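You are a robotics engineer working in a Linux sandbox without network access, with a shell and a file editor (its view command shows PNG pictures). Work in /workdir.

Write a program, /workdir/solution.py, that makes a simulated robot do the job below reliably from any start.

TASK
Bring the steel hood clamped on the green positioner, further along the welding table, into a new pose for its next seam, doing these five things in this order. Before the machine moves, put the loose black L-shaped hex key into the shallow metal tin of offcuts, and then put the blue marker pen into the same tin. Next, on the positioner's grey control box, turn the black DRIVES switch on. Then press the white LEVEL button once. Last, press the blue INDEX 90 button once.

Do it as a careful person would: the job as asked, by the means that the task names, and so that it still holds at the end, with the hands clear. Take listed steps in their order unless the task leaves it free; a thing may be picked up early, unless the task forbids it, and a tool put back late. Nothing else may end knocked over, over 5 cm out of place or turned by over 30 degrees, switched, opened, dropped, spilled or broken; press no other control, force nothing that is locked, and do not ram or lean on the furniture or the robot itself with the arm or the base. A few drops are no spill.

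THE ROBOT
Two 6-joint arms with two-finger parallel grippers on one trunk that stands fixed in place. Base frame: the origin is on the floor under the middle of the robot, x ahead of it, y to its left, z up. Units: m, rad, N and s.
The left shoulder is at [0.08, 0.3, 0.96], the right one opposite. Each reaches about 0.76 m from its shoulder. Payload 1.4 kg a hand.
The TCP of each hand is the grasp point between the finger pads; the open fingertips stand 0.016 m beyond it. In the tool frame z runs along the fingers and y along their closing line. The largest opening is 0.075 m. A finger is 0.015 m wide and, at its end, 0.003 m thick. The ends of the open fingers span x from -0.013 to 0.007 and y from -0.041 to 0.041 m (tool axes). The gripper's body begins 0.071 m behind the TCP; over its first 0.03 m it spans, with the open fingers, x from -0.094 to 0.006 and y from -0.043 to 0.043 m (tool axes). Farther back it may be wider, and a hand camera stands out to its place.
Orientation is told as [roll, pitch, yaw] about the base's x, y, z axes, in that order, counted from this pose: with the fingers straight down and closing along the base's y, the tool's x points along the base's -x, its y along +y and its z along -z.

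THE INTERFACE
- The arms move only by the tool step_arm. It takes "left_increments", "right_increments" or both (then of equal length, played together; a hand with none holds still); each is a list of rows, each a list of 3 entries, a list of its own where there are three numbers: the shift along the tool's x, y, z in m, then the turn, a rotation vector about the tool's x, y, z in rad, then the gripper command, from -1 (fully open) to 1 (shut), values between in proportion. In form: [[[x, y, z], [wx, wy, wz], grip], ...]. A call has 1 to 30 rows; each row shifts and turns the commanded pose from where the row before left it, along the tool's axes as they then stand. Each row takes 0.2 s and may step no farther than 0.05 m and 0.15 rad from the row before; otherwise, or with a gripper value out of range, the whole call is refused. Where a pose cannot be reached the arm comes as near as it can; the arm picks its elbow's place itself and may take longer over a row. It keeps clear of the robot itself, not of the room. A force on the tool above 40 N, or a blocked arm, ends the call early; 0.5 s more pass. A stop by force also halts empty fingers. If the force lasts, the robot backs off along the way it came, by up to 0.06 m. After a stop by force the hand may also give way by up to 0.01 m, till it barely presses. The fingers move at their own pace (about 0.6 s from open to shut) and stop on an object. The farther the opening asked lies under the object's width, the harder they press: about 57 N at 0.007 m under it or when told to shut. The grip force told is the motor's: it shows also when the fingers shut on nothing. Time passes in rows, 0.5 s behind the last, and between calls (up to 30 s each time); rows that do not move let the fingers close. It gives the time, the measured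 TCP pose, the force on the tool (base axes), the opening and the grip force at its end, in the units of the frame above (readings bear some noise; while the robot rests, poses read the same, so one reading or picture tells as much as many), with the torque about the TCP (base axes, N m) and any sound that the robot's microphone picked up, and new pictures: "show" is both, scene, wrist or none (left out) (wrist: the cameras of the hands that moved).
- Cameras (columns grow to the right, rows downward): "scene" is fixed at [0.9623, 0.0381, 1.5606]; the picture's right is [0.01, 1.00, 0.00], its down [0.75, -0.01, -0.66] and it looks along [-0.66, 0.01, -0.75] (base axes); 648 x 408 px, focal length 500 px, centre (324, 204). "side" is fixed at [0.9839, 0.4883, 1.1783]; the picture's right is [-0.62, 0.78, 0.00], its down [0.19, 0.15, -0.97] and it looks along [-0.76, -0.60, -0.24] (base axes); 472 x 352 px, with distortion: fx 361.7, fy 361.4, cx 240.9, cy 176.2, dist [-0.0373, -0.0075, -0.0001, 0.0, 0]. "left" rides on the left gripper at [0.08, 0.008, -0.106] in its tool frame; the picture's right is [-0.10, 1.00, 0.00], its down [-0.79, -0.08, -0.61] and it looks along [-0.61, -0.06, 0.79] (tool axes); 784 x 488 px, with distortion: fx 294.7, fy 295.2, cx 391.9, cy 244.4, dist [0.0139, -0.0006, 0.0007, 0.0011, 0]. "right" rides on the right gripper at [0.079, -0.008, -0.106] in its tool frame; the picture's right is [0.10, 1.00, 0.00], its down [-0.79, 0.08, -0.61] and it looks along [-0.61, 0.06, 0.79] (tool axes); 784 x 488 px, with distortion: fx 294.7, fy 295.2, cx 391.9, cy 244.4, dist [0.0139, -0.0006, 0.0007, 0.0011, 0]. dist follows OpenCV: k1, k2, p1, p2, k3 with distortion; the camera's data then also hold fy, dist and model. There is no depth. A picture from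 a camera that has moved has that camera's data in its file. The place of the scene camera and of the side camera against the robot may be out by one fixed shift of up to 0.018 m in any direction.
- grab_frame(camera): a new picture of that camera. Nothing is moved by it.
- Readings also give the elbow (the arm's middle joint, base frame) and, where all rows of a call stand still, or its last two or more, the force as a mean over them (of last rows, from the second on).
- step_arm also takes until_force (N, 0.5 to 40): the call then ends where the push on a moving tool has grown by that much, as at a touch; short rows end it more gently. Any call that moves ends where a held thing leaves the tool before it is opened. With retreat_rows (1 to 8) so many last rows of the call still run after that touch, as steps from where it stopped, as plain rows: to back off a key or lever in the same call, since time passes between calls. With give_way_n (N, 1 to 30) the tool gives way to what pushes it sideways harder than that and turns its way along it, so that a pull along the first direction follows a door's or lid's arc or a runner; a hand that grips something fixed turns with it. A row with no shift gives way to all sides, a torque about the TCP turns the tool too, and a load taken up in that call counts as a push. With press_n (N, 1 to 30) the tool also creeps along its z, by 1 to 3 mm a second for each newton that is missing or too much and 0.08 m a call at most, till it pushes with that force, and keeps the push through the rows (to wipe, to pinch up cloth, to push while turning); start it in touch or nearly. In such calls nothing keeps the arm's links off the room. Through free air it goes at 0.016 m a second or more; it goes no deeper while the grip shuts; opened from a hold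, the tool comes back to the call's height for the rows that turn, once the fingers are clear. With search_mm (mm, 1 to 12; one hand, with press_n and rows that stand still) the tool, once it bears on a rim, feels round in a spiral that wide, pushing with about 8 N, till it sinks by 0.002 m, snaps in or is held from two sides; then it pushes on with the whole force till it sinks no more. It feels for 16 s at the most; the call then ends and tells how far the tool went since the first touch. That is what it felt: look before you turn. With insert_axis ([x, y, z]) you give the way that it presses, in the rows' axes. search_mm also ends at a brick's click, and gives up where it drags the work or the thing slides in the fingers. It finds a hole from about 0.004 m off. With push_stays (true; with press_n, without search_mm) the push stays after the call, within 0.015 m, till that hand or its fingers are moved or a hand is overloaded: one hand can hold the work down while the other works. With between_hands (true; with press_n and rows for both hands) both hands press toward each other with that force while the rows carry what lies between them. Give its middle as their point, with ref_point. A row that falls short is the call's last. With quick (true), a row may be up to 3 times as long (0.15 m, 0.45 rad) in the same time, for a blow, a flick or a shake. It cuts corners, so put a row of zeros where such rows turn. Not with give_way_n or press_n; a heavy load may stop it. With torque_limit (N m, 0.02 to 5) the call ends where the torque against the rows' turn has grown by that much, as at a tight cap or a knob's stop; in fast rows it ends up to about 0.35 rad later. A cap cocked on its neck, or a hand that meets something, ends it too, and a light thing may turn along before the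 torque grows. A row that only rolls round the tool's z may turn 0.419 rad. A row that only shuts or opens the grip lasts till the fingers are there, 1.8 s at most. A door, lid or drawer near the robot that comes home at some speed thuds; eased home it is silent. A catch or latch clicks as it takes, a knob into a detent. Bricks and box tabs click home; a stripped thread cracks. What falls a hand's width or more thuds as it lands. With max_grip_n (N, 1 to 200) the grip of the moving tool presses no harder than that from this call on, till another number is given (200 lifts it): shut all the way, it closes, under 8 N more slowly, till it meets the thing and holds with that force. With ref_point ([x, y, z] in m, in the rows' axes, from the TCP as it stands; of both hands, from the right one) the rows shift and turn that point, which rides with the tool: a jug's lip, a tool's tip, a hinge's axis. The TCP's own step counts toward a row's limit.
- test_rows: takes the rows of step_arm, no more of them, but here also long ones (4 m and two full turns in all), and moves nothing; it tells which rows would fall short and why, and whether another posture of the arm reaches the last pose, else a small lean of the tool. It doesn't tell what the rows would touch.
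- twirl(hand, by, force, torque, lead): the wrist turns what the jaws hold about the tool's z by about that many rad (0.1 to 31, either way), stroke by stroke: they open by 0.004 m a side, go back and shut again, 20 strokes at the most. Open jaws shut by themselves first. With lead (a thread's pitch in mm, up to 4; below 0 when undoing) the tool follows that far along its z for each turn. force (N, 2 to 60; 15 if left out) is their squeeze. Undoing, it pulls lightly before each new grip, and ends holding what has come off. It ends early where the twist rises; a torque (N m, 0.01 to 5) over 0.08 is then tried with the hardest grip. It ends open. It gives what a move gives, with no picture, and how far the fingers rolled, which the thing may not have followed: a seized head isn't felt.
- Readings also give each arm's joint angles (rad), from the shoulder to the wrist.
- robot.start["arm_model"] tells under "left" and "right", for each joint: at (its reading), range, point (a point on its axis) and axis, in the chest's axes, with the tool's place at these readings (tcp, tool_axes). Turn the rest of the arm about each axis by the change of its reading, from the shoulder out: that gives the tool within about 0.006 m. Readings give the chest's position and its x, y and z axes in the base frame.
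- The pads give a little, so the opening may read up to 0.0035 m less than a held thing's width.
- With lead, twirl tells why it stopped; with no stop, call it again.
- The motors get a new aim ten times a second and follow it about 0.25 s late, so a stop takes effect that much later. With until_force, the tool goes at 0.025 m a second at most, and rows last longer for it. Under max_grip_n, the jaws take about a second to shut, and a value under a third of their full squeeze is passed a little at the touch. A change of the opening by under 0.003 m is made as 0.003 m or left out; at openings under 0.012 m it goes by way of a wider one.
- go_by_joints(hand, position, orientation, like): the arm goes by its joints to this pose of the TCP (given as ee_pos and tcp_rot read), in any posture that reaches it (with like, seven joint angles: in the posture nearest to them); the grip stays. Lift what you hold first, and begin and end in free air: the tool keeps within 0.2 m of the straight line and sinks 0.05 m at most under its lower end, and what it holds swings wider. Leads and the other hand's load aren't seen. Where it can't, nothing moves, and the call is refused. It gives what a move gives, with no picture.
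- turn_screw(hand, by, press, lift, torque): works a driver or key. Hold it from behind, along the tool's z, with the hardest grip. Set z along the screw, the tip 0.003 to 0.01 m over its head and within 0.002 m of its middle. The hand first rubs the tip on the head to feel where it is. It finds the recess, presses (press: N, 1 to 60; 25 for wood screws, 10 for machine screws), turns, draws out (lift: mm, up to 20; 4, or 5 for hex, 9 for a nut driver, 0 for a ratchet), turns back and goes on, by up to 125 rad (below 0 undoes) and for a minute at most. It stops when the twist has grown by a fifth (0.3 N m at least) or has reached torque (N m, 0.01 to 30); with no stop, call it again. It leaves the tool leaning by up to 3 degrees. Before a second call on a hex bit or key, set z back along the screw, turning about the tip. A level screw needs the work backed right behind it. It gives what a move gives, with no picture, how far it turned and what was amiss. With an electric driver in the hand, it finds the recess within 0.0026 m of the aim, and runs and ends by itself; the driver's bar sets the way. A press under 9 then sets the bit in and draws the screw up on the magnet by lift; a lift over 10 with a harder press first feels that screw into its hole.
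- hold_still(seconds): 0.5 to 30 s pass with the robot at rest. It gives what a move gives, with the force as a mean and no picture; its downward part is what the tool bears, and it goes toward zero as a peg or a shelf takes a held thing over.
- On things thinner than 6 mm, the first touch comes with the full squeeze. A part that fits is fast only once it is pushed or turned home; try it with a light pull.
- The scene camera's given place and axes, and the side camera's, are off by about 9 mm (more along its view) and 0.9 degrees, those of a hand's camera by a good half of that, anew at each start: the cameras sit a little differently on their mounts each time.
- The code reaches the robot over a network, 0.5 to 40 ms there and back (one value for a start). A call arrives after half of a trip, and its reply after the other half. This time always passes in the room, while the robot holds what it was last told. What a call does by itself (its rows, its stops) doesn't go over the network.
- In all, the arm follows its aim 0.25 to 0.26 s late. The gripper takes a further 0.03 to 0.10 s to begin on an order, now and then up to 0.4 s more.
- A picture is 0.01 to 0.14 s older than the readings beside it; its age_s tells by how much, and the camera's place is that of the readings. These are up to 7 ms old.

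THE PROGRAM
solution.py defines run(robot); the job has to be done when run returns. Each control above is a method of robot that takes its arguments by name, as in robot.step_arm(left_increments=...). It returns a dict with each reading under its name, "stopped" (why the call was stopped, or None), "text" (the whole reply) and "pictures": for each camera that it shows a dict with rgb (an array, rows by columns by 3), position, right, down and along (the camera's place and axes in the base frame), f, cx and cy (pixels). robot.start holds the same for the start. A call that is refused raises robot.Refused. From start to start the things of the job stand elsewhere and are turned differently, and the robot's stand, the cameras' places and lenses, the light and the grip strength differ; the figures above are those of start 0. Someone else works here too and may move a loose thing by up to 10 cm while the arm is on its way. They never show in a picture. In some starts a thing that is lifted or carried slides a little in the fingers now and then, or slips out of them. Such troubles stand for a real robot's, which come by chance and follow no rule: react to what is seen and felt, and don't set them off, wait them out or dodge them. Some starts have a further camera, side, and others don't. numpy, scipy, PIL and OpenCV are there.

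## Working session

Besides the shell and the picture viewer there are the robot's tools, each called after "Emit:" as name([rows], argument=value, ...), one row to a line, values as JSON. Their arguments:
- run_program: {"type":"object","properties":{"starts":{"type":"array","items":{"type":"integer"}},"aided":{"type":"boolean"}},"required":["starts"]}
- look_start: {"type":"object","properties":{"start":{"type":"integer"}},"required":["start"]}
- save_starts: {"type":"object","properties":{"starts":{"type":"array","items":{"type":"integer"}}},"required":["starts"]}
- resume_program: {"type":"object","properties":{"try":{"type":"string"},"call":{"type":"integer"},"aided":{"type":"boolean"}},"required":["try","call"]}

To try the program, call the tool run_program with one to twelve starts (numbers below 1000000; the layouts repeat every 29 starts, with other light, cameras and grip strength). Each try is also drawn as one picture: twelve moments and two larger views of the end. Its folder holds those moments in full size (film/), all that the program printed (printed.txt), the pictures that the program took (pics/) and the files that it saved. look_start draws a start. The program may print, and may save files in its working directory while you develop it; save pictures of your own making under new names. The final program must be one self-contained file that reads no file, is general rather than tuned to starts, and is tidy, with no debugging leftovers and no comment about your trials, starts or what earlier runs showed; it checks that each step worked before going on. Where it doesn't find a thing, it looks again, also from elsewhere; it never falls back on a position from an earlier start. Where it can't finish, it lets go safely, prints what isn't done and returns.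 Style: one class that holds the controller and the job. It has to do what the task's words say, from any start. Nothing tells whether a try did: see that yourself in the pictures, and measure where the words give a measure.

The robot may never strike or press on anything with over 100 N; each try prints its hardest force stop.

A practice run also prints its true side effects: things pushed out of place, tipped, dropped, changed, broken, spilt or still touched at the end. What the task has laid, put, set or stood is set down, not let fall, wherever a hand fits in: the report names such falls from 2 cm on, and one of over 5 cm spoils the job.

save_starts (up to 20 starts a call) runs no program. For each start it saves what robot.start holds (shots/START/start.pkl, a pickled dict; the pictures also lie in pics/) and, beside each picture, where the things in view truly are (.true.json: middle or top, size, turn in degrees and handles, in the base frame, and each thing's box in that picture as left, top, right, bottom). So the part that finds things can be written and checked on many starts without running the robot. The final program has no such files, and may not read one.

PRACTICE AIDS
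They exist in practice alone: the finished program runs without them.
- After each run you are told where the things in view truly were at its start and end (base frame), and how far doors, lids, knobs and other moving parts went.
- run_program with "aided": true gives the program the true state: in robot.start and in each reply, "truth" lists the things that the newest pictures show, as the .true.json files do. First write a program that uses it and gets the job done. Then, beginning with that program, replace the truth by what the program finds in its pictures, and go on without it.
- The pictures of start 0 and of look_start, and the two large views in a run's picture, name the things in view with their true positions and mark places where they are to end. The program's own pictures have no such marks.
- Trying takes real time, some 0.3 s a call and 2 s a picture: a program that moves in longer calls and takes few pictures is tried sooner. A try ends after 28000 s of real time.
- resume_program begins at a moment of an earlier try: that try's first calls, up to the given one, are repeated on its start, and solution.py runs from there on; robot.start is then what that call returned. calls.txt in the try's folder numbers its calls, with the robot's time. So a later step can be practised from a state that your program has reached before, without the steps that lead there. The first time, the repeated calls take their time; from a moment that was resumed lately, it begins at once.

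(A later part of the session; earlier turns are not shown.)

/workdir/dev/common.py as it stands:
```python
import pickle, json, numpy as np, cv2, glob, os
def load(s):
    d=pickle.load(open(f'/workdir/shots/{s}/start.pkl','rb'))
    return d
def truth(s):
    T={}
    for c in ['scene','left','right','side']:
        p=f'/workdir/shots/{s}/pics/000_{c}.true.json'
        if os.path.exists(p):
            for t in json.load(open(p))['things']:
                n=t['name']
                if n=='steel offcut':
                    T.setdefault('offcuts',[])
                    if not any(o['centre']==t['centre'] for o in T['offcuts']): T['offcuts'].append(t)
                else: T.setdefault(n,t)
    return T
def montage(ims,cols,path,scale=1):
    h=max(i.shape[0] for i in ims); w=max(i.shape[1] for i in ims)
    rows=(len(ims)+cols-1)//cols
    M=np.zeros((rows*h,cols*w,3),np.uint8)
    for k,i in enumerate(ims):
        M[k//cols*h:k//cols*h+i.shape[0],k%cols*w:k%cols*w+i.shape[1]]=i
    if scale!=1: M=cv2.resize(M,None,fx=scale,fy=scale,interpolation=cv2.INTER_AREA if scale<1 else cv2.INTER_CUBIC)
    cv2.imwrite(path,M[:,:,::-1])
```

View /workdir/dev/m0.png

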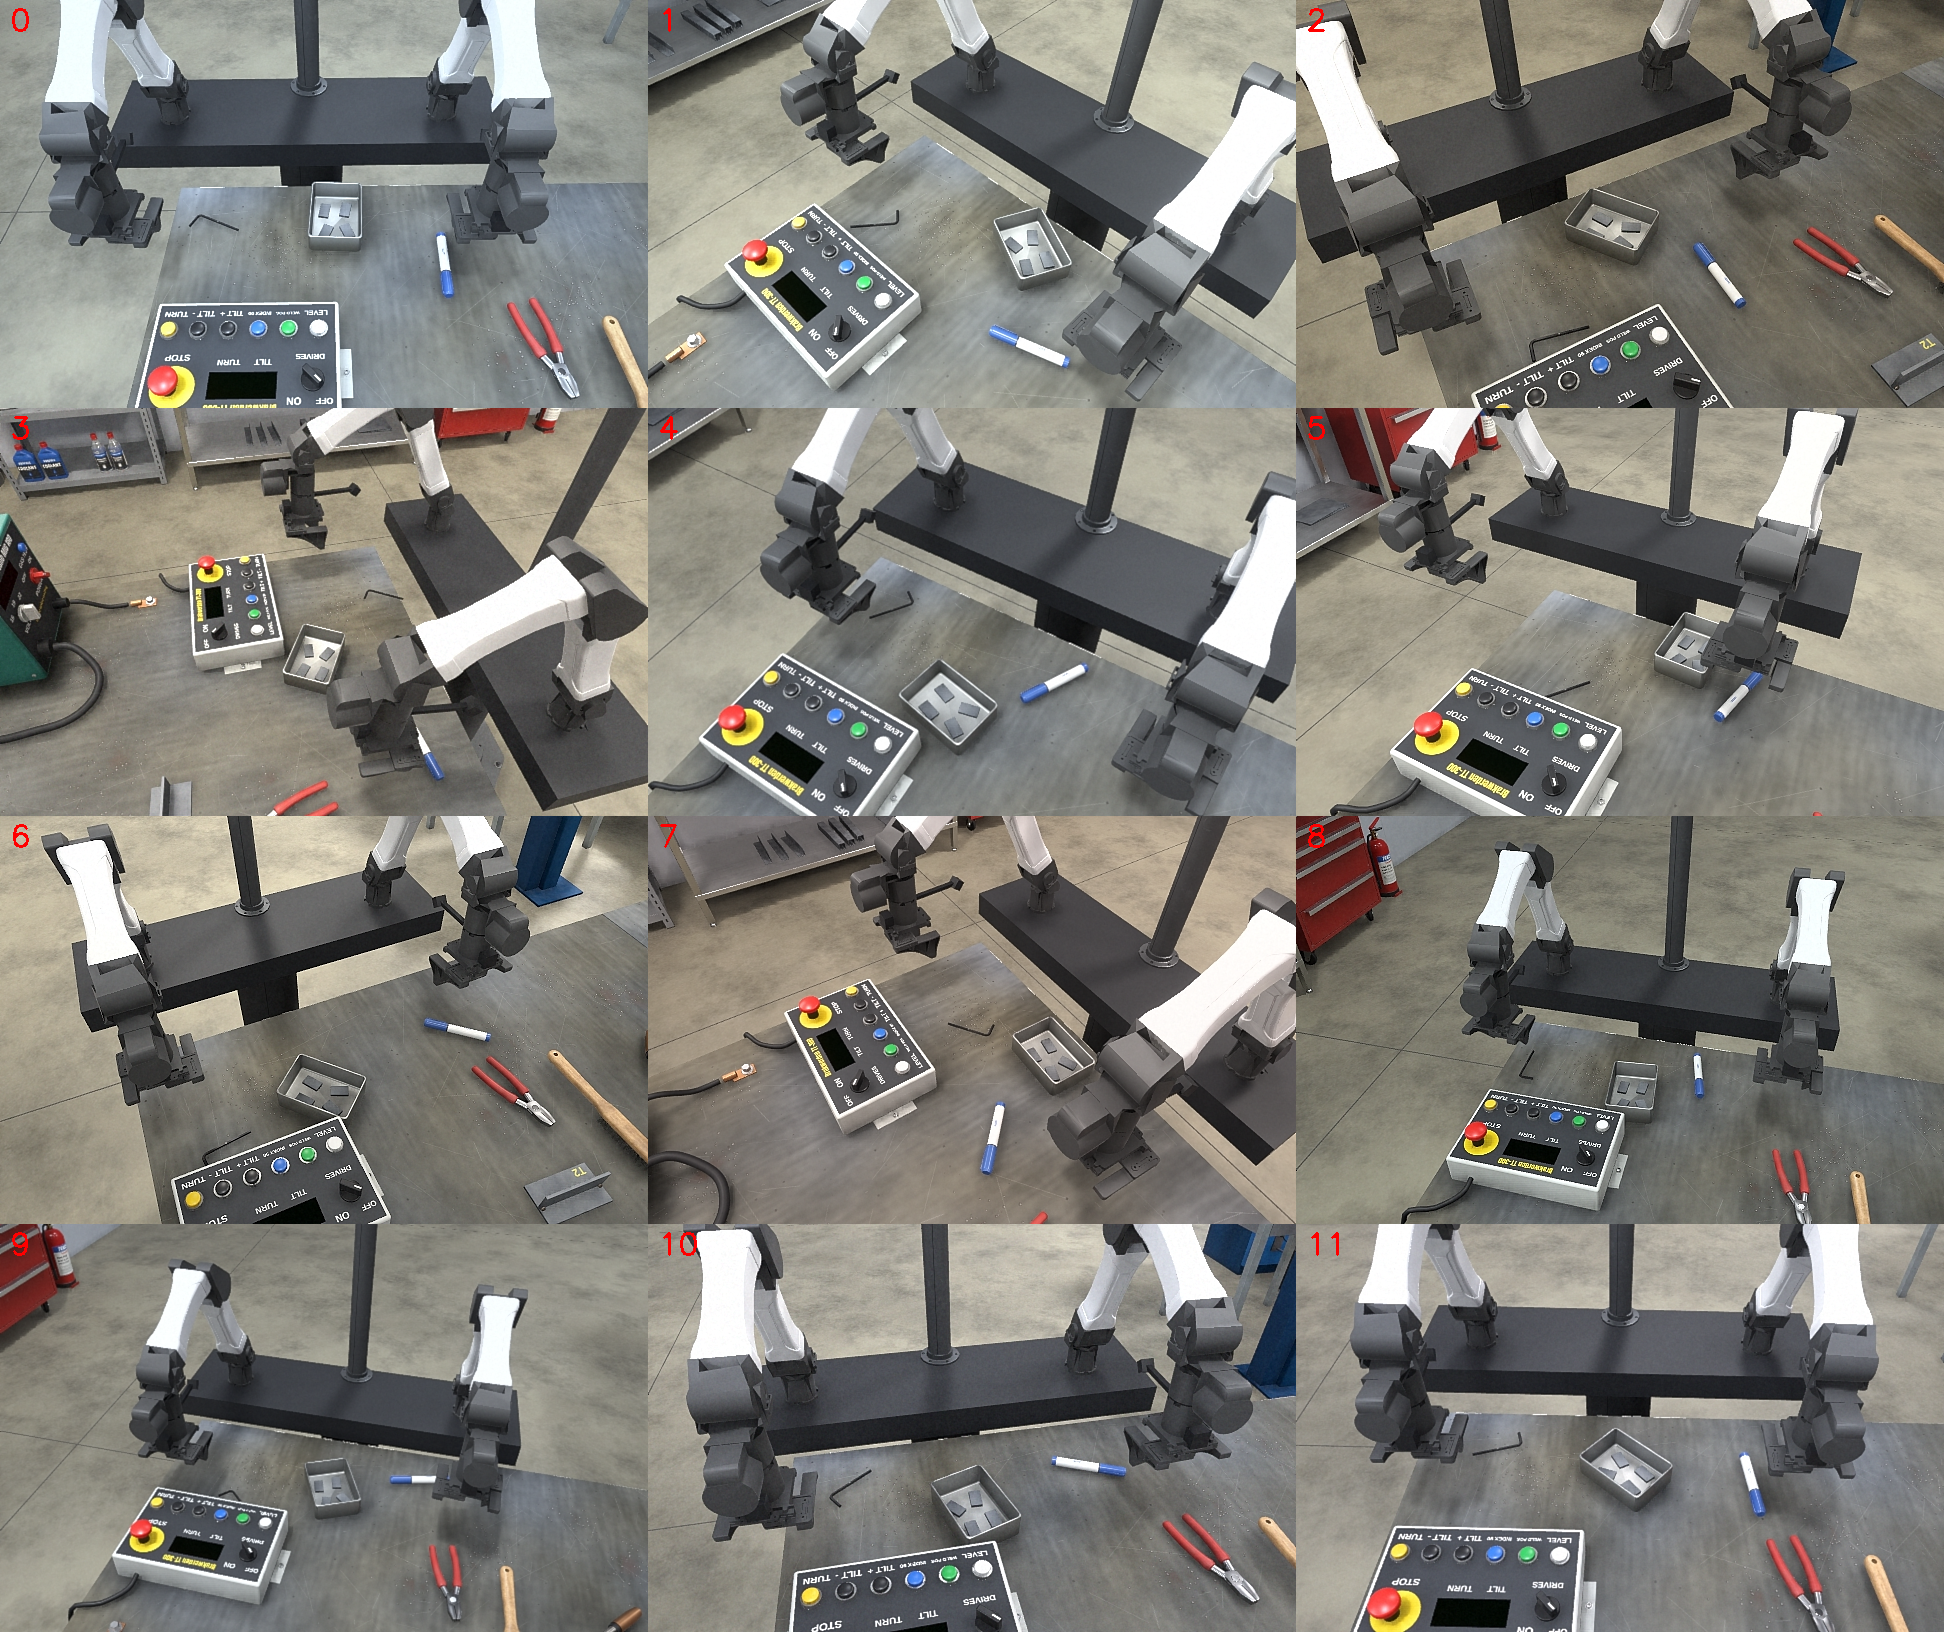

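View /workdir/dev/m1.png

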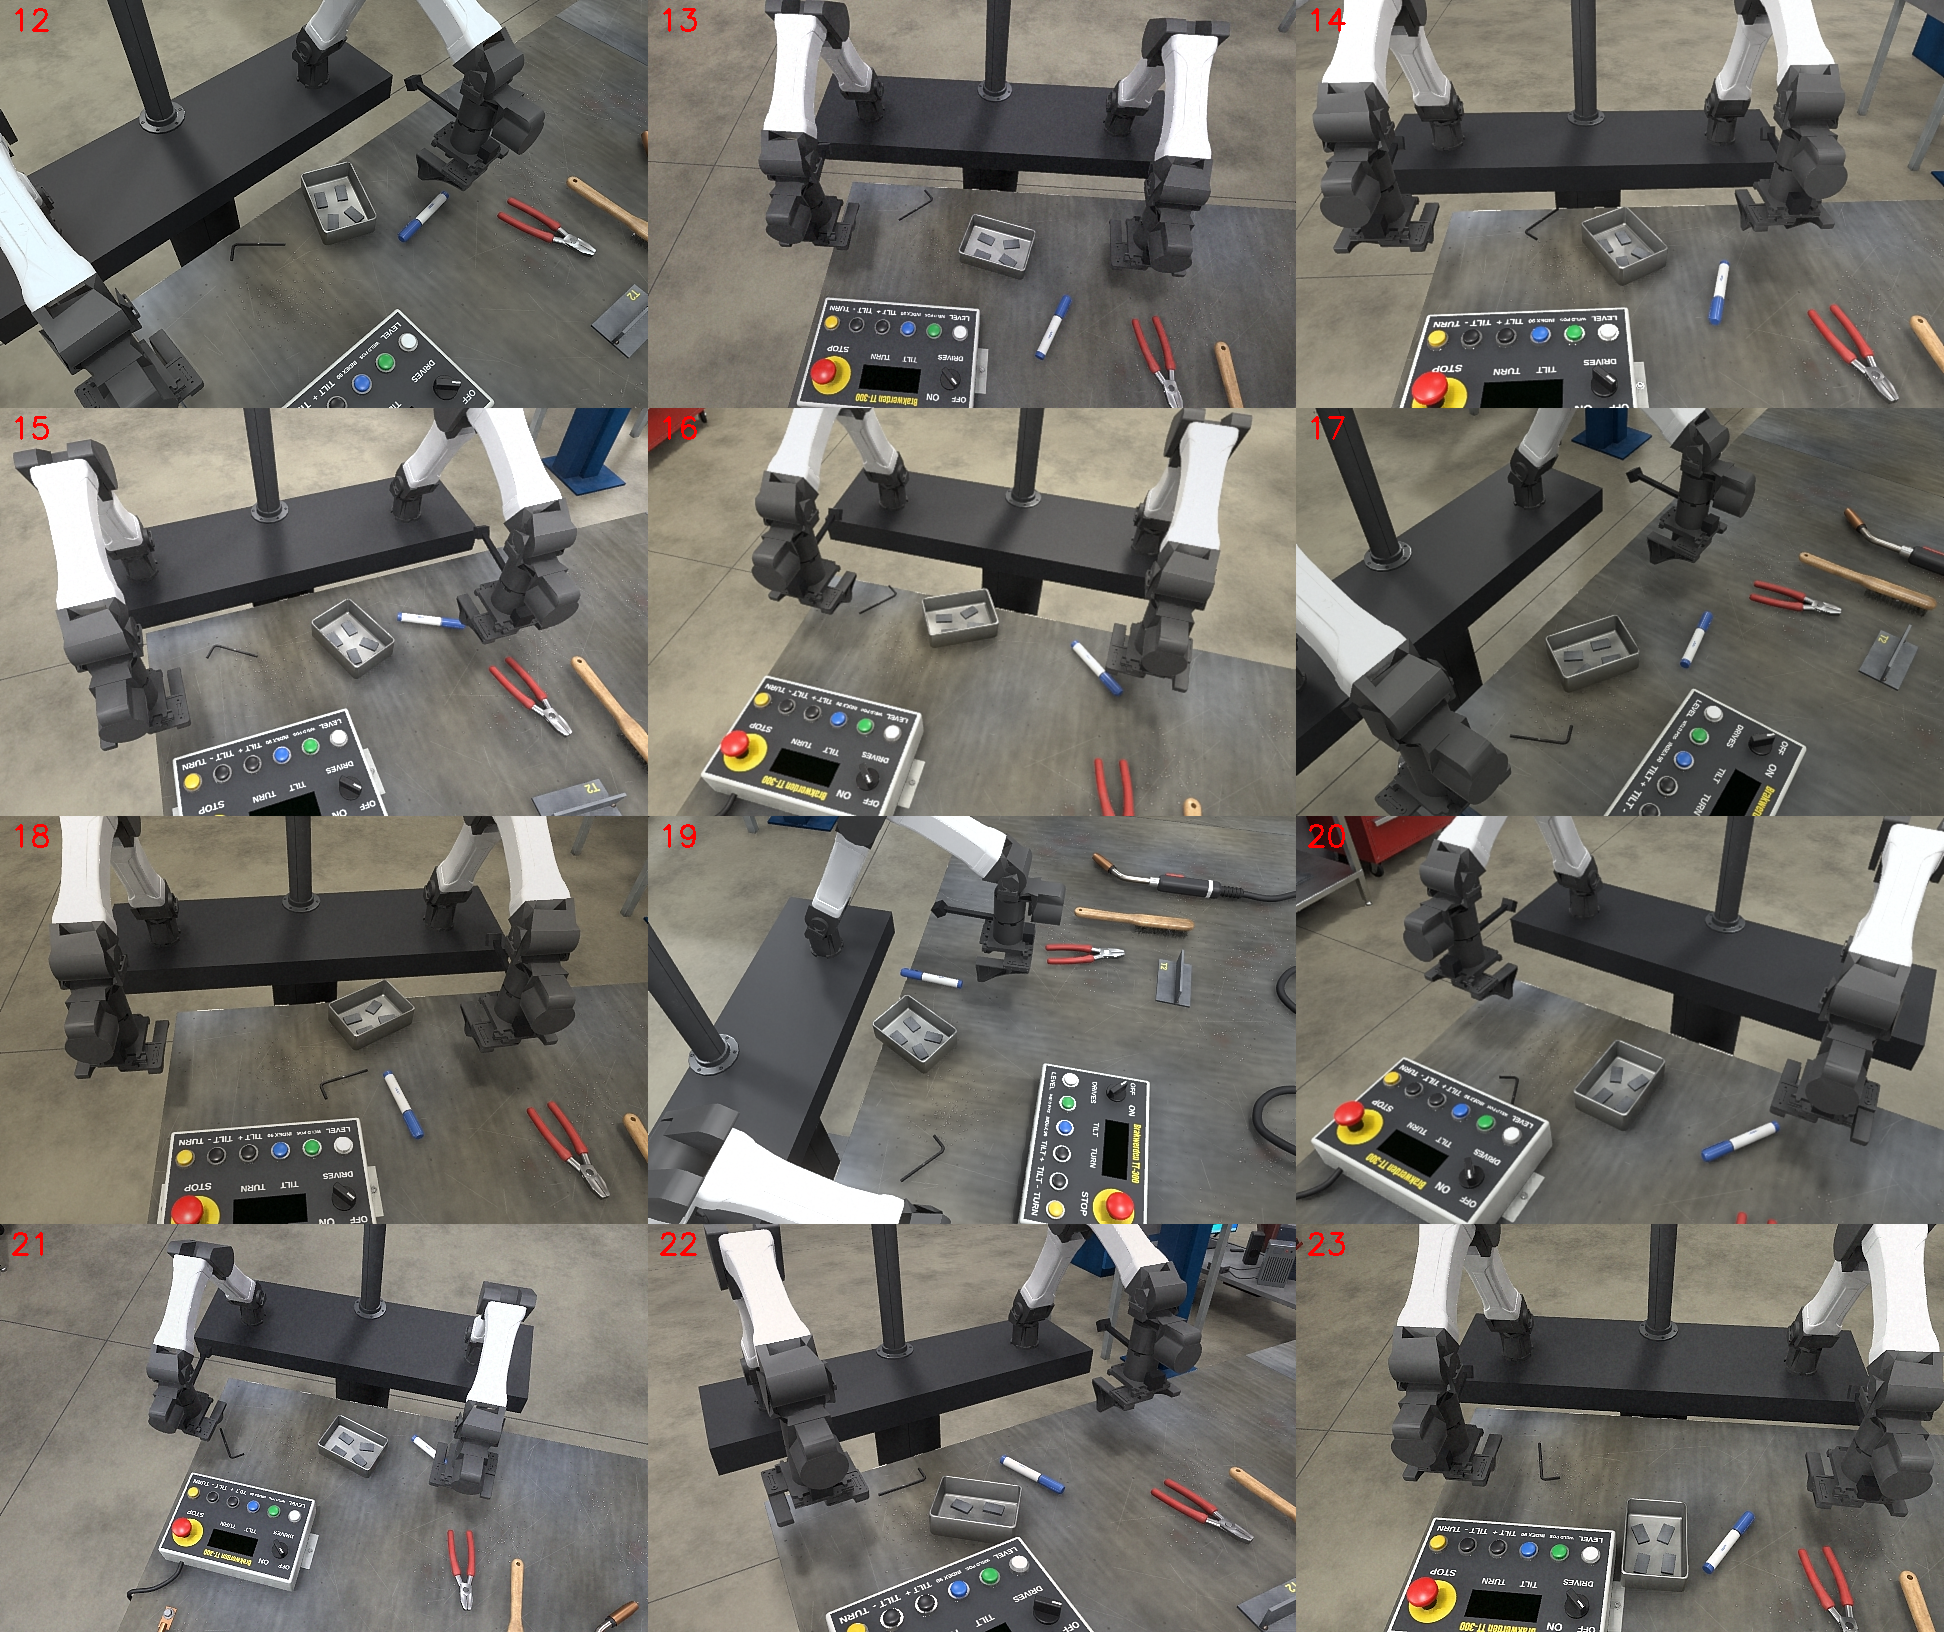

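View /workdir/dev/m2.png

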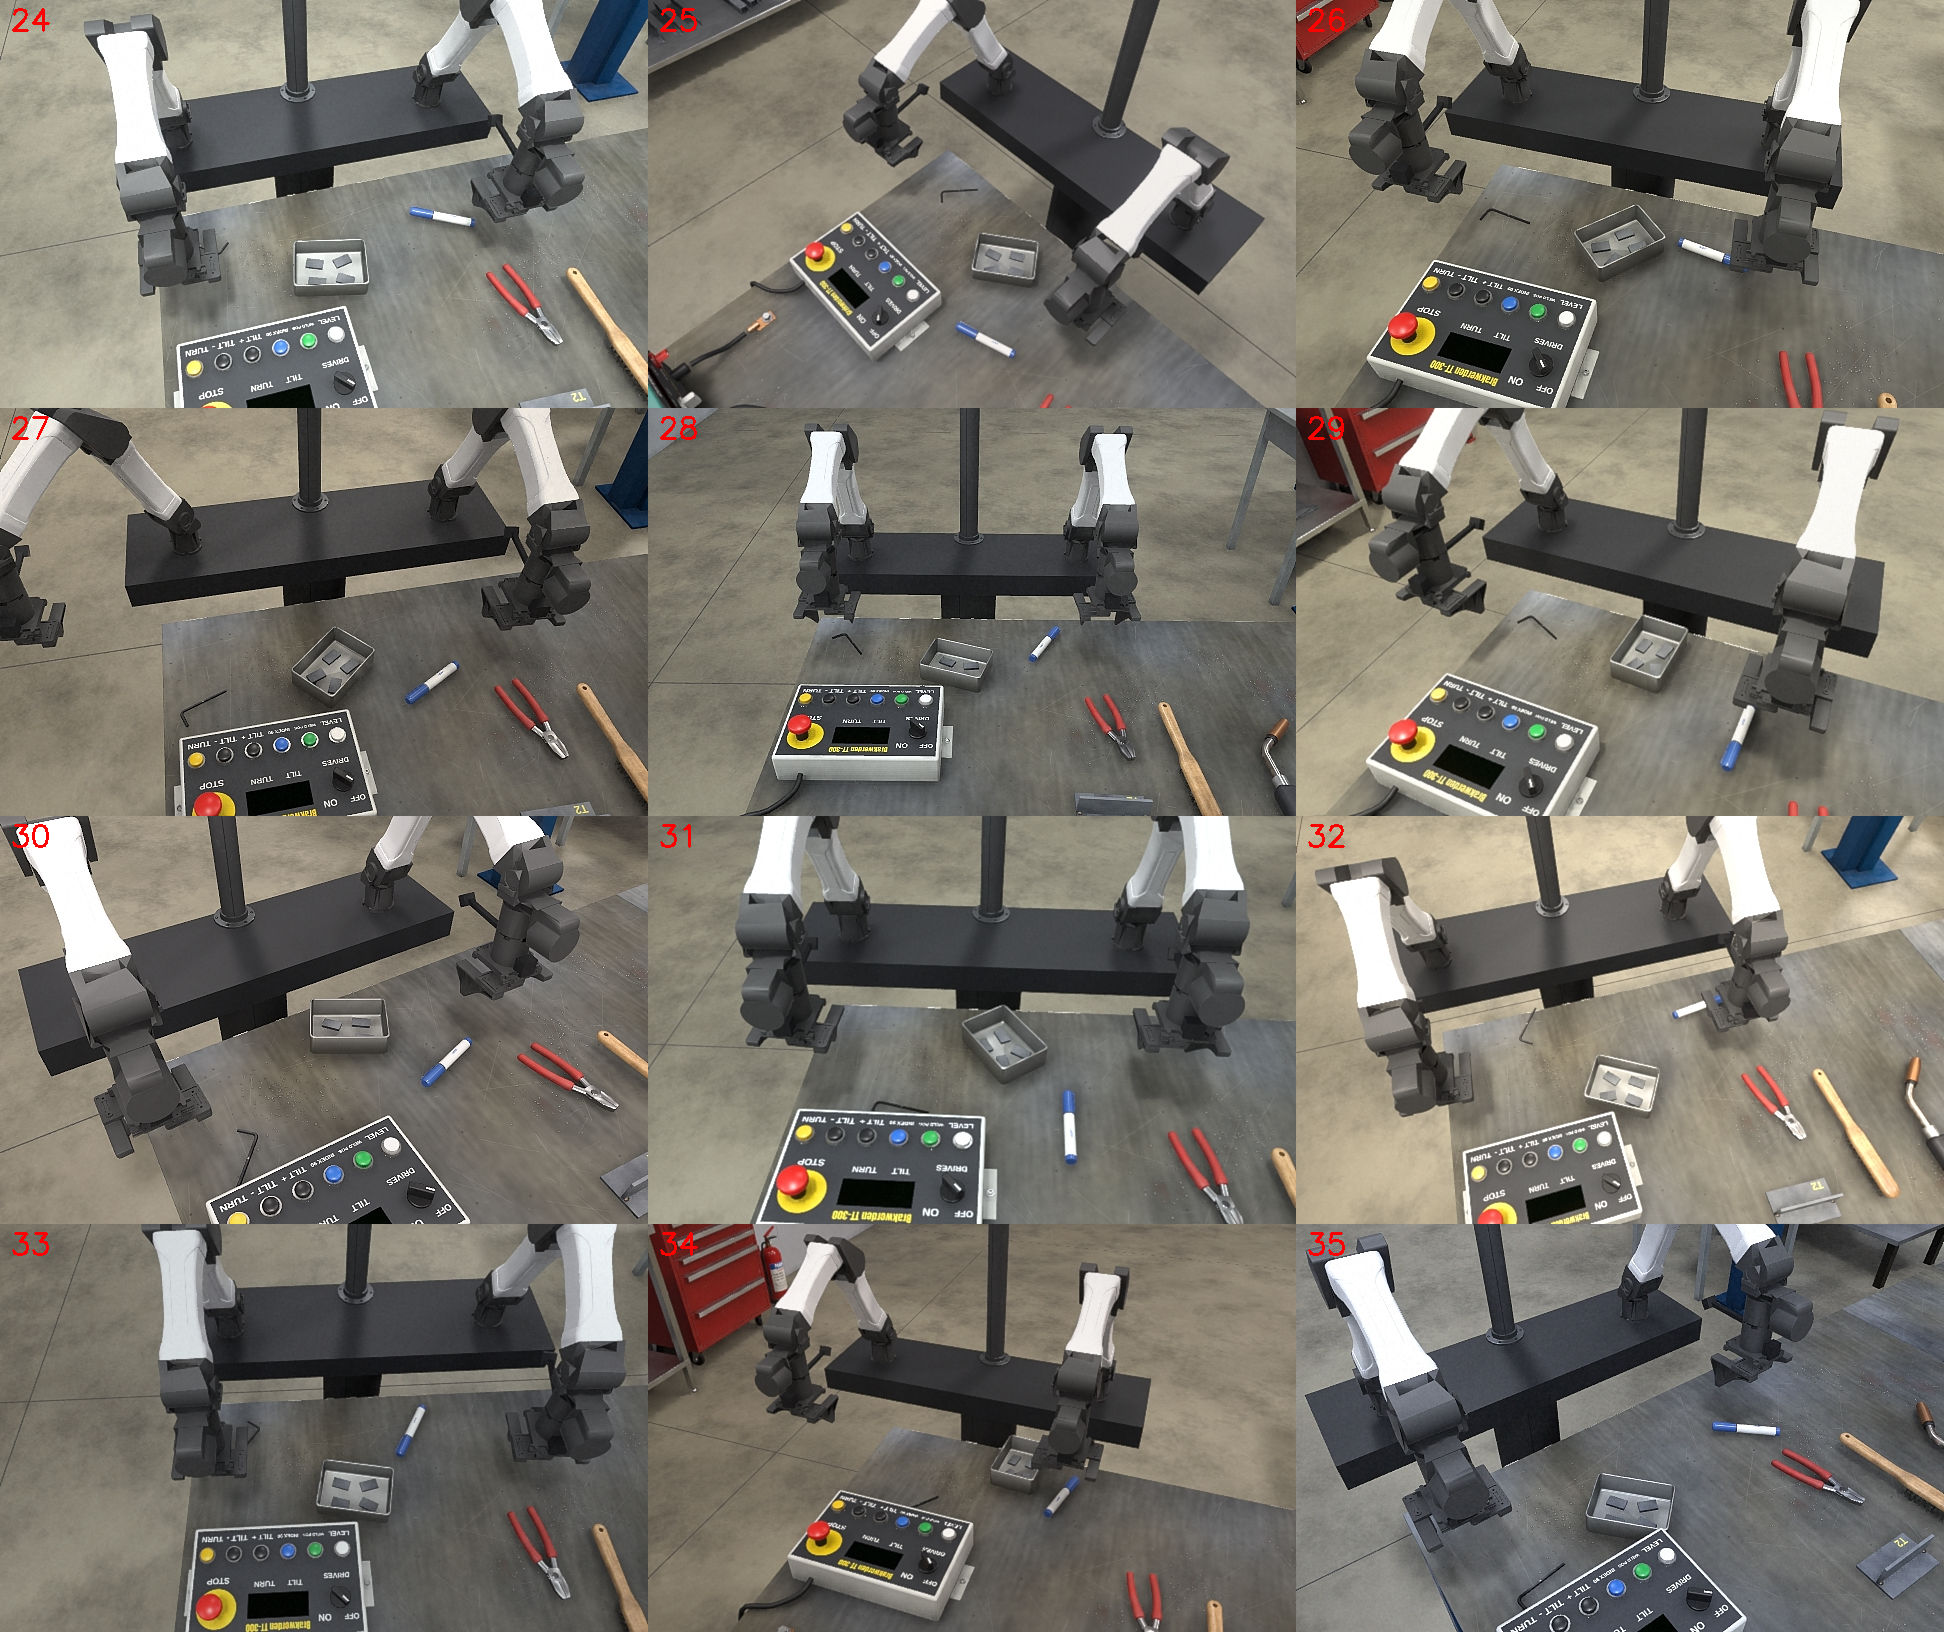

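```bash
cd /workdir/dev; python3 -c "
from common import *
a=load(26)['pictures']['scene']['rgb'][240:408,50:330]
b=load(19)['pictures']['scene']['rgb'][240:408,320:600]
c=load(17)['pictures']['scene']['rgb'][0:168,260:540]
d=load(7)['pictures']['side']['rgb'][100:268,100:380]
montage([a,b,c,d],2,'z.png',3)
ims=[]
for s in [2,5,8,12,19,23]:
    for c in ['right','left']:
        ims.append(load(s)['pictures'][c]['rgb'])
montage(ims,4,'z2.png',0.6)
"
```

```text
(no output)
```

View /workdir/dev/z.png

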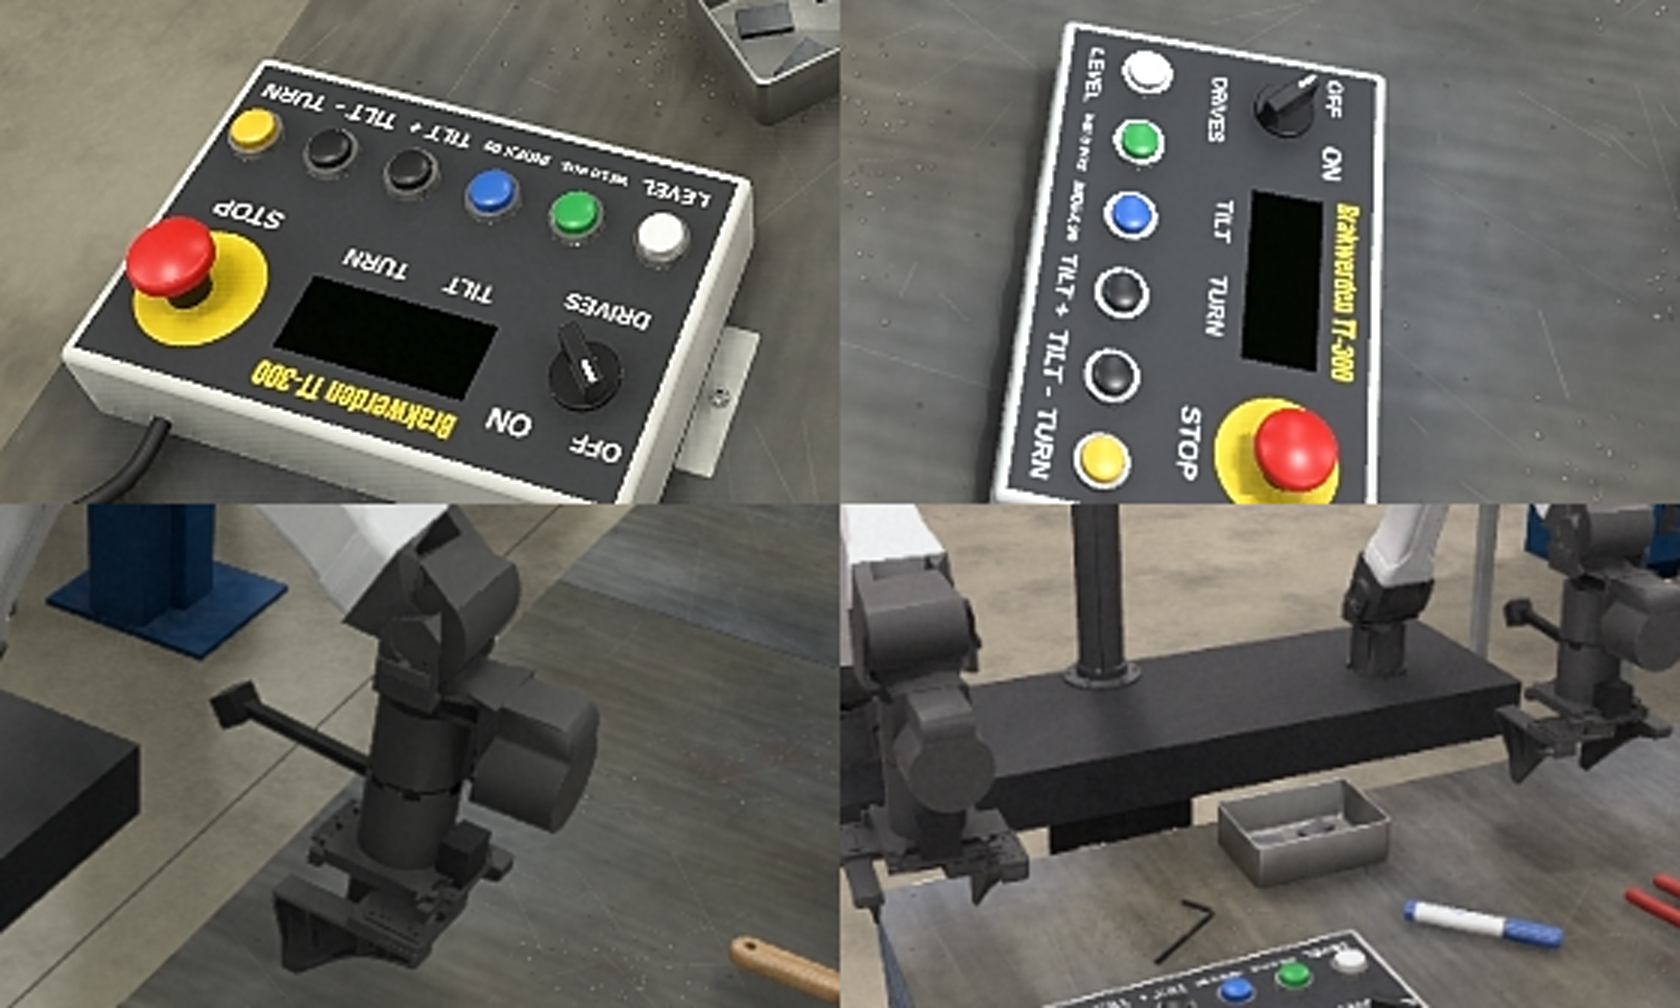

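View /workdir/dev/z2.png

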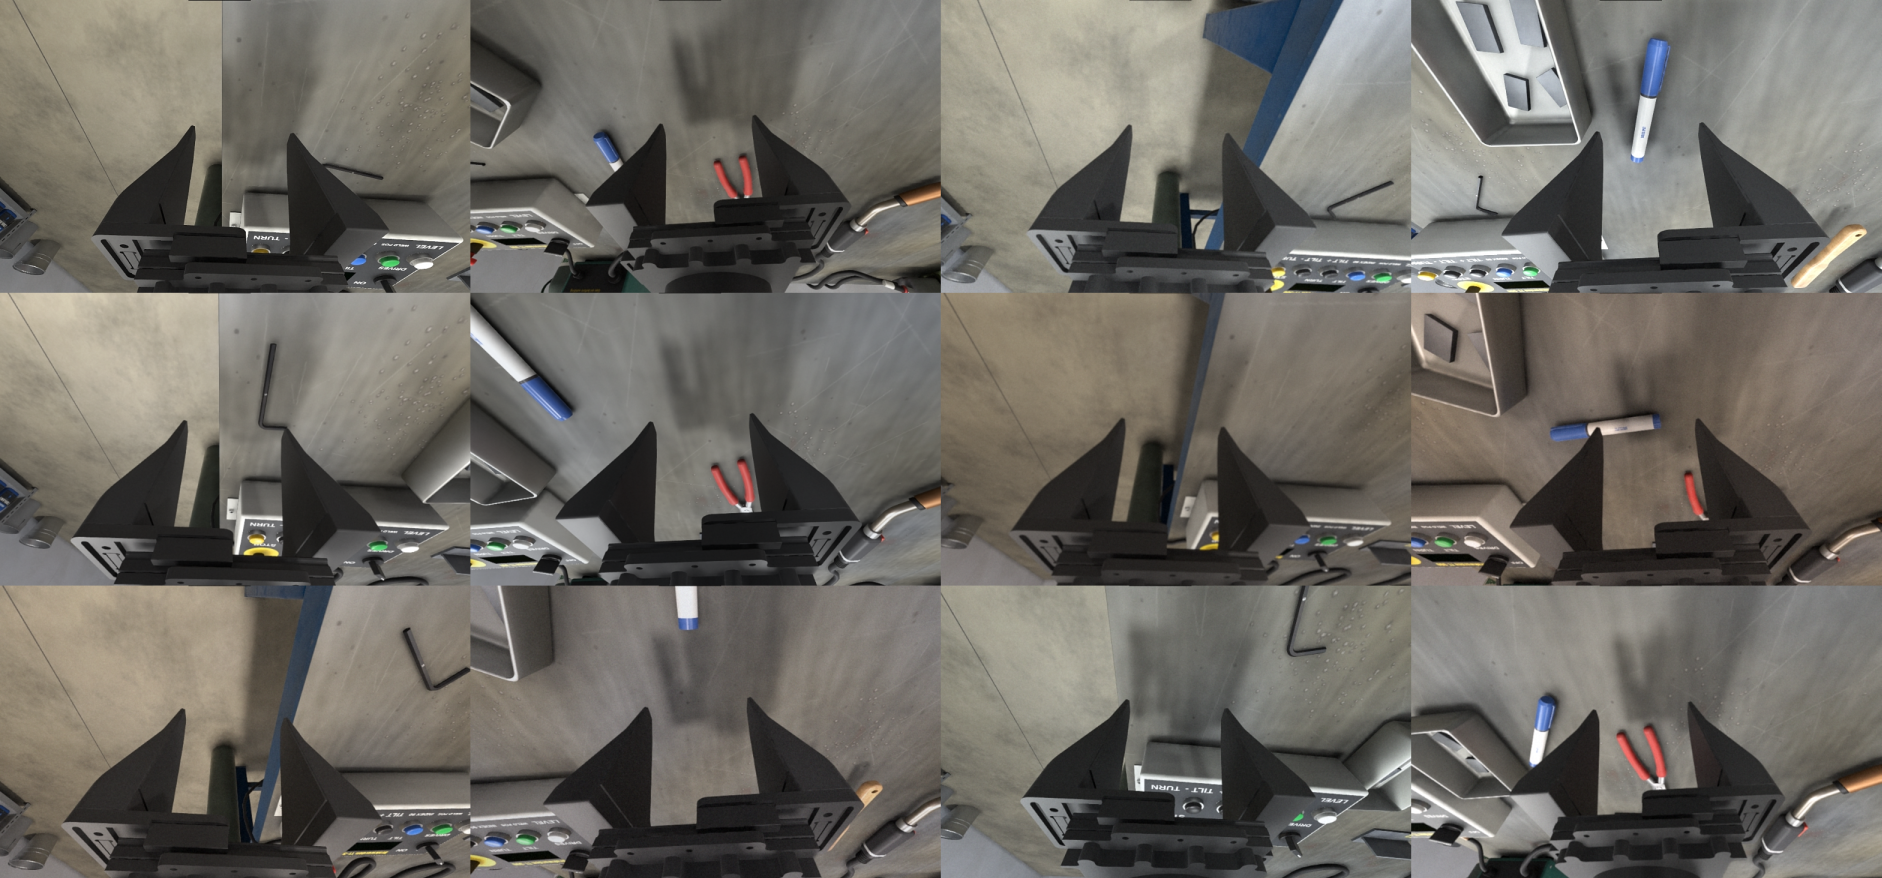

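```bash
cd /workdir/dev; cat > kin.py <<'E'
import numpy as np
from scipy.spatial.transform import Rotation as Rot
from scipy.optimize import least_squares
R0=np.diag([-1.,1,-1])
def rpy2R(r): return Rot.from_euler('xyz',r).as_matrix()@R0
class Arm:
    def __init__(s,m,chest):
        idx=[0,1,3,4,5,6]; s.idx=idx
        s.at=np.array(m['at'])[idx]; s.rng=np.array(m['range'])[idx]
        s.pt=np.array(m['point'])[idx]+chest; s.ax=np.array(m['axis'])[idx]; s.ax/=np.linalg.norm(s.ax,axis=1)[:,None]
        s.tcp=np.array(m['tcp'])+chest; s.R=np.array(m['tool_axes']).T
    def fk(s,q,full=False):
        R=np.eye(3);t=np.zeros(3);P=[];A=[]
        for i in range(6):
            P.append(R@s.pt[i]+t);A.append(R@s.ax[i])
            Ri=Rot.from_rotvec(s.ax[i]*(q[i]-s.at[i])).as_matrix()
            t=t+R@(s.pt[i]-Ri@s.pt[i]); R=R@Ri
        if full: return R@s.tcp+t,R@s.R,np.array(P),np.array(A)
        return R@s.tcp+t,R@s.R
    def ik(s,p,R,q0=None):
        q=(s.at if q0 is None else q0).copy()
        for it in range(60):
            pp,RR,P,A=s.fk(q,True)
            e=np.r_[p-pp,0.2*Rot.from_matrix(R@RR.T).as_rotvec()]
            if np.linalg.norm(e)<1e-5: break
            J=np.vstack([np.cross(A,pp-P).T,0.2*A.T])
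            dq=np.linalg.solve(J.T@J+1e-5*np.eye(6),J.T@e)
            dq*=min(1,0.4/np.abs(dq).max())
            q=np.clip(q+dq,s.rng[:,0],s.rng[:,1])
        return q,np.linalg.norm(e)
E
python3 -c "
from common import *; from kin import *
np.set_printoptions(precision=3,suppress=True,linewidth=150)
d=load(0)
A={h:Arm(d['arm_model'][h],np.array(d['chest position'])) for h in ['left','right']}
print(A['left'].R, rpy2R(d['left_tcp_rot']))
for p in [(0.626,-0.086),(0.676,0.014),(0.726,-0.086),(0.726,0.014),(0.726,0.114),(0.646,0.023),(0.646,-0.07)]:
  for h in A:
    sh=np.array([0.06,0.3 if h=='left' else -0.3]); az=np.arctan2(*(np.array(p)-sh)[::-1])
    out=[]
    for tilt in [0,10,20,30,40]:
      ok=[]
      for yaw in range(-180,180,15):
        R=Rot.from_euler('z',az).as_matrix()@Rot.from_euler('y',-np.radians(tilt)).as_matrix()@Rot.from_euler('z',np.radians(yaw)-az).as_matrix()@R0
        q0=A[h].at.copy(); q0[0]=-az if h=='left' else az; q0[1]=1;q0[3]=1; q0[5]=np.clip((np.radians(yaw)-az)*(1 if h=='left' else -1),-2,2)
        q,e=A[h].ik(np.array([*p,0.885]),R,q0)
        if e<1e-3: ok.append(yaw)
      out.append((tilt,(min(ok),max(ok),len(ok)) if ok else None))
    print(p,h,round(np.degrees(az)),out)
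"
```

```text
[[-1.    -0.     0.005]
 [-0.     1.     0.008]
 [-0.005  0.008 -1.   ]] [[-1.    -0.     0.005]
 [-0.     1.     0.009]
 [-0.005  0.009 -1.   ]]
(0.626, -0.086) left -34 [(0, None), (10, None), (20, None), (30, None), (40, (-150, 75, 3))]
(0.626, -0.086) right 21 [(0, None), (10, None), (20, (-90, 135, 2)), (30, (-90, 135, 10)), (40, (-90, 135, 16))]
(0.676, 0.014) left -25 [(0, None), (10, None), (20, None), (30, None), (40, (-135, 90, 4))]
(0.676, 0.014) right 27 [(0, None), (10, None), (20, None), (30, None), (40, (-90, -90, 1))]
(0.726, -0.086) left -30 [(0, None), (10, None), (20, None), (30, None), (40, None)]
(0.726, -0.086) right 18 [(0, None), (10, None), (20, None), (30, None), (40, None)]
(0.726, 0.014) left -23 [(0, None), (10, None), (20, None), (30, None), (40, None)]
(0.726, 0.014) right 25 [(0, None), (10, None), (20, None), (30, None), (40, None)]
(0.726, 0.114) left -16 [(0, None), (10, None), (20, None), (30, None), (40, (-135, 105, 2))]
(0.726, 0.114) right 32 [(0, None), (10, None), (20, None), (30, None), (40, None)]
(0.646, 0.023) left -25 [(0, None), (10, None), (20, None), (30, (-135, 90, 2)), (40, (-135, 90, 11))]
(0.646, 0.023) right 29 [(0, None), (10, None), (20, None), (30, None), (40, (-90, 150, 6))]
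(0.646, -0.07) left -32 [(0, None), (10, None), (20, None), (30, None), (40, (-150, -150, 1))]
(0.646, -0.07) right 21 [(0, None), (10, None), (20, None), (30, (-90, 135, 6)), (40, (-90, 135, 16))]
```

```bash
cd /workdir/dev; cat >> kin.py <<'E'

class Geo:
    """analytic model"""
    def __init__(s,arm,side):
        s.arm=arm; s.side=side
        P=arm.pt; A=arm.ax
        s.base=P[0].copy(); s.sh=P[1].copy()
        s.r0=np.linalg.norm((P[1]-P[0])[:2]); s.l1=np.linalg.norm(P[2]-P[1]); s.l2=np.linalg.norm(P[3]-P[2])
        W=P[5]+A[5]*((P[4]-P[5])@A[5]); s.l3=np.linalg.norm(W-P[3])
        s.w=arm.R.T@(W-arm.tcp)
        s.zero=np.zeros(6); s.sign=np.array([A[0][2],1,1,1,1,1.])
        s.sign=np.array([np.sign(A[0][2]),1,-1,1,np.sign(A[4][0]),np.sign(A[5][2])])
        s.zero=arm.at-s.sign*s.raw(arm.tcp,arm.R)[0]
    def raw(s,p,R):
        W=p+R@s.w; d=W-s.base; az=np.arctan2(d[1],d[0])
        e=np.array([np.cos(az),np.sin(az),0]); n=np.array([-e[1],e[0],0]); z=R[:,2]
        u=z-n*(z@n); u/=np.linalg.norm(u)
        J4=W-s.l3*u; r=(J4-s.base)@e-s.r0; h=J4[2]-s.sh[2]; D=np.hypot(r,h)
        slack=s.l1+s.l2-D; Dc=min(D,s.l1+s.l2-1e-9)
        a1=np.arctan2(h,r)+np.arccos(np.clip((s.l1**2+Dc**2-s.l2**2)/(2*s.l1*Dc),-1,1))
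        bend=np.arccos(np.clip((Dc**2-s.l1**2-s.l2**2)/(2*s.l1*s.l2),-1,1))
        a2=a1-bend; a3=np.arctan2(u[2],u@e)
        a5=np.cross(u,n); yaw=np.arctan2(z@n,z@u)
        roll=np.arctan2(np.cross(-a5,R[:,0])@-z,-a5@R[:,0])
        return np.array([az,-a1,-bend,a2-a3,yaw,roll]),slack
    def ik(s,p,R):
        r,slack=s.raw(p,R); q=s.zero+s.sign*r
        m=min((q-s.arm.rng[:,0]).min(),(s.arm.rng[:,1]-q).min())
        return q,slack,m
E
python3 -c "
from common import *; from kin import *
np.set_printoptions(precision=4,suppress=True,linewidth=150)
d=load(0)
A={h:Arm(d['arm_model'][h],np.array(d['chest position'])) for h in ['left','right']}
G={h:Geo(A[h],h) for h in A}
rng=np.random.default_rng(0)
for h in A:
  g=G[h]; print(g.r0,g.l1,g.l2,g.l3,g.w,g.zero,g.sign)
  for k in range(3):
    q=A[h].at+rng.uniform(-.4,.4,6); p,R=A[h].fk(q); print(q,g.ik(p,R))
"

```

```text
0.020000249998437525 0.2640354142913408 0.2522663869801128 0.0739956018485999 [-0.0439  0.     -0.1663] [ 0.0001  1.5711  0.2398 -0.24    1.5708  0.    ] [-1.  1. -1.  1.  1.  1.]
[0.1054 0.2801 1.2613 0.6571 1.8294 0.3262] (array([0.1054, 0.2801, 1.2615, 0.657 , 1.8294, 0.3262]), np.float64(0.06588362325608571), np.float64(0.8789312434935049))
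[ 0.0811  0.6479  1.6635  1.3919  1.8315 -0.4018] (array([ 0.0811,  0.6479,  1.6634,  1.392 ,  1.8315, -0.4018]), np.float64(0.12529730591984806), np.float64(0.14391947279690798))
[0.2817 0.0911 1.8123 0.7844 1.8694 0.0292] (array([0.2817, 0.0911, 1.8123, 0.7844, 1.8693, 0.0292]), np.float64(0.15144659585029285), np.float64(0.7515311556880737))
0.020000249998437525 0.26403681561479264 0.2522600443986324 0.07401085696341592 [-0.044   0.0001 -0.1663] [-0.0002  1.5709  0.2401 -0.2401  1.5709 -0.0001] [ 1.  1. -1.  1. -1. -1.]
[-0.1655  0.4048  1.2531  0.7437  1.7035  0.1136] (array([-0.1655,  0.4049,  1.2532,  0.7436,  1.7035,  0.1135]), np.float64(0.06480184928668098), np.float64(0.7923160118502823))
[0.0871 0.3736 2.0283 1.4289 1.7154 0.1162] (array([0.0871, 0.3736, 2.0282, 1.429 , 1.7153, 0.1162]), np.float64(0.19283081743639652), np.float64(0.10691342505738177))
[ 0.1455  0.3778  1.3386  1.2214  1.5872 -0.156 ] (array([ 0.1455,  0.3778,  1.3386,  1.2214,  1.5873, -0.156 ]), np.float64(0.07589720259187466), np.float64(0.31449027015547215))
```

```bash
cd /workdir/dev; cat > reach.py <<'E'
from common import *; from kin import *
np.set_printoptions(precision=4,suppress=True,linewidth=150)
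d=load(0)
A={h:Arm(d['arm_model'][h],np.array(d['chest position'])) for h in ['left','right']}
G={h:Geo(A[h],h) for h in A}
def ori(az,tilt,roll):
    return Rot.from_euler('ZYZ',[az,-tilt,roll]).as_matrix()@R0
if __name__=='__main__':
  K=sorted({tuple(truth(s)['drives switch']['centre'][:2]) for s in range(29)})
  for k in K:
   for name,tip in [('knob',np.array([k[0]-0.005,k[1],0.875])),('level',np.array([k[0]-0.08,k[1]+0.009,0.868])),('index',np.array([k[0]-0.08,k[1]-0.084,0.868]))]:
    row=[]
    for h in A:
        az=np.arctan2(*(tip-G[h].base)[1::-1]); o=[]
        for roll in [0,45,90,110]:
            for tilt in range(0,90):
                R=ori(az,np.radians(tilt),np.radians(roll)); q,sl,m=G[h].ik(tip-0.016*R[:,2],R)
                if sl>0.008 and m>0.05: break
            o.append(tilt)
        row.append((h,round(np.degrees(az)),o))
    print(k,name,row)
E
python3 reach.py
```

```text
(0.626, -0.086) knob [('left', -35, [50, 48, 41, 38]), ('right', 21, [32, 30, 23, 19])]
(0.626, -0.086) level [('left', -38, [35, 32, 26, 22]), ('right', 25, [18, 15, 8, 5])]
(0.626, -0.086) index [('left', -44, [48, 46, 39, 36]), ('right', 15, [11, 8, 1, 0])]
(0.626, -0.036) knob [('left', -31, [44, 41, 35, 31]), ('right', 25, [36, 34, 27, 24])]
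(0.626, -0.036) level [('left', -34, [29, 26, 19, 16]), ('right', 29, [23, 20, 13, 10])]
(0.626, -0.036) index [('left', -41, [41, 38, 32, 28]), ('right', 20, [14, 12, 5, 1])]
(0.676, -0.086) knob [('left', -32, [61, 59, 52, 49]), ('right', 19, [42, 40, 33, 30])]
(0.676, -0.086) level [('left', -35, [44, 41, 35, 31]), ('right', 23, [27, 25, 18, 15])]
(0.676, -0.086) index [('left', -41, [58, 55, 49, 46]), ('right', 14, [21, 19, 12, 9])]
(0.676, -0.036) knob [('left', -29, [54, 52, 45, 42]), ('right', 23, [46, 44, 37, 34])]
(0.676, -0.036) level [('left', -31, [37, 35, 28, 25]), ('right', 27, [32, 29, 23, 19])]
(0.676, -0.036) index [('left', -38, [50, 47, 41, 37]), ('right', 19, [24, 22, 15, 11])]
(0.676, 0.014) knob [('left', -25, [48, 46, 39, 36]), ('right', 27, [51, 49, 43, 39])]
(0.676, 0.014) level [('left', -27, [32, 30, 23, 20]), ('right', 31, [37, 34, 28, 24])]
(0.676, 0.014) index [('left', -35, [43, 40, 34, 30]), ('right', 23, [28, 25, 19, 15])]
(0.676, 0.064) knob [('left', -21, [44, 41, 35, 31]), ('right', 31, [58, 55, 49, 45])]
(0.676, 0.064) level [('left', -23, [28, 25, 18, 15]), ('right', 35, [43, 41, 34, 31])]
(0.676, 0.064) index [('left', -31, [37, 34, 28, 24]), ('right', 28, [33, 30, 23, 20])]
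(0.726, -0.086) knob [('left', -30, [76, 75, 69, 66]), ('right', 18, [53, 51, 45, 41])]
(0.726, -0.086) level [('left', -33, [53, 51, 45, 41]), ('right', 21, [37, 35, 28, 25])]
(0.726, -0.086) index [('left', -39, [70, 68, 62, 59]), ('right', 12, [32, 29, 22, 19])]
(0.726, 0.014) knob [('left', -23, [60, 58, 52, 48]), ('right', 25, [64, 61, 55, 52])]
(0.726, 0.014) level [('left', -25, [42, 39, 33, 29]), ('right', 29, [47, 44, 38, 34])]
(0.726, 0.014) index [('left', -32, [52, 50, 44, 40]), ('right', 21, [38, 35, 29, 25])]
(0.726, 0.114) knob [('left', -16, [51, 49, 42, 39]), ('right', 32, [86, 87, 89, 89])]
(0.726, 0.114) level [('left', -17, [34, 32, 25, 21]), ('right', 36, [60, 58, 52, 49])]
(0.726, 0.114) index [('left', -25, [41, 39, 32, 29]), ('right', 29, [48, 45, 39, 35])]
```

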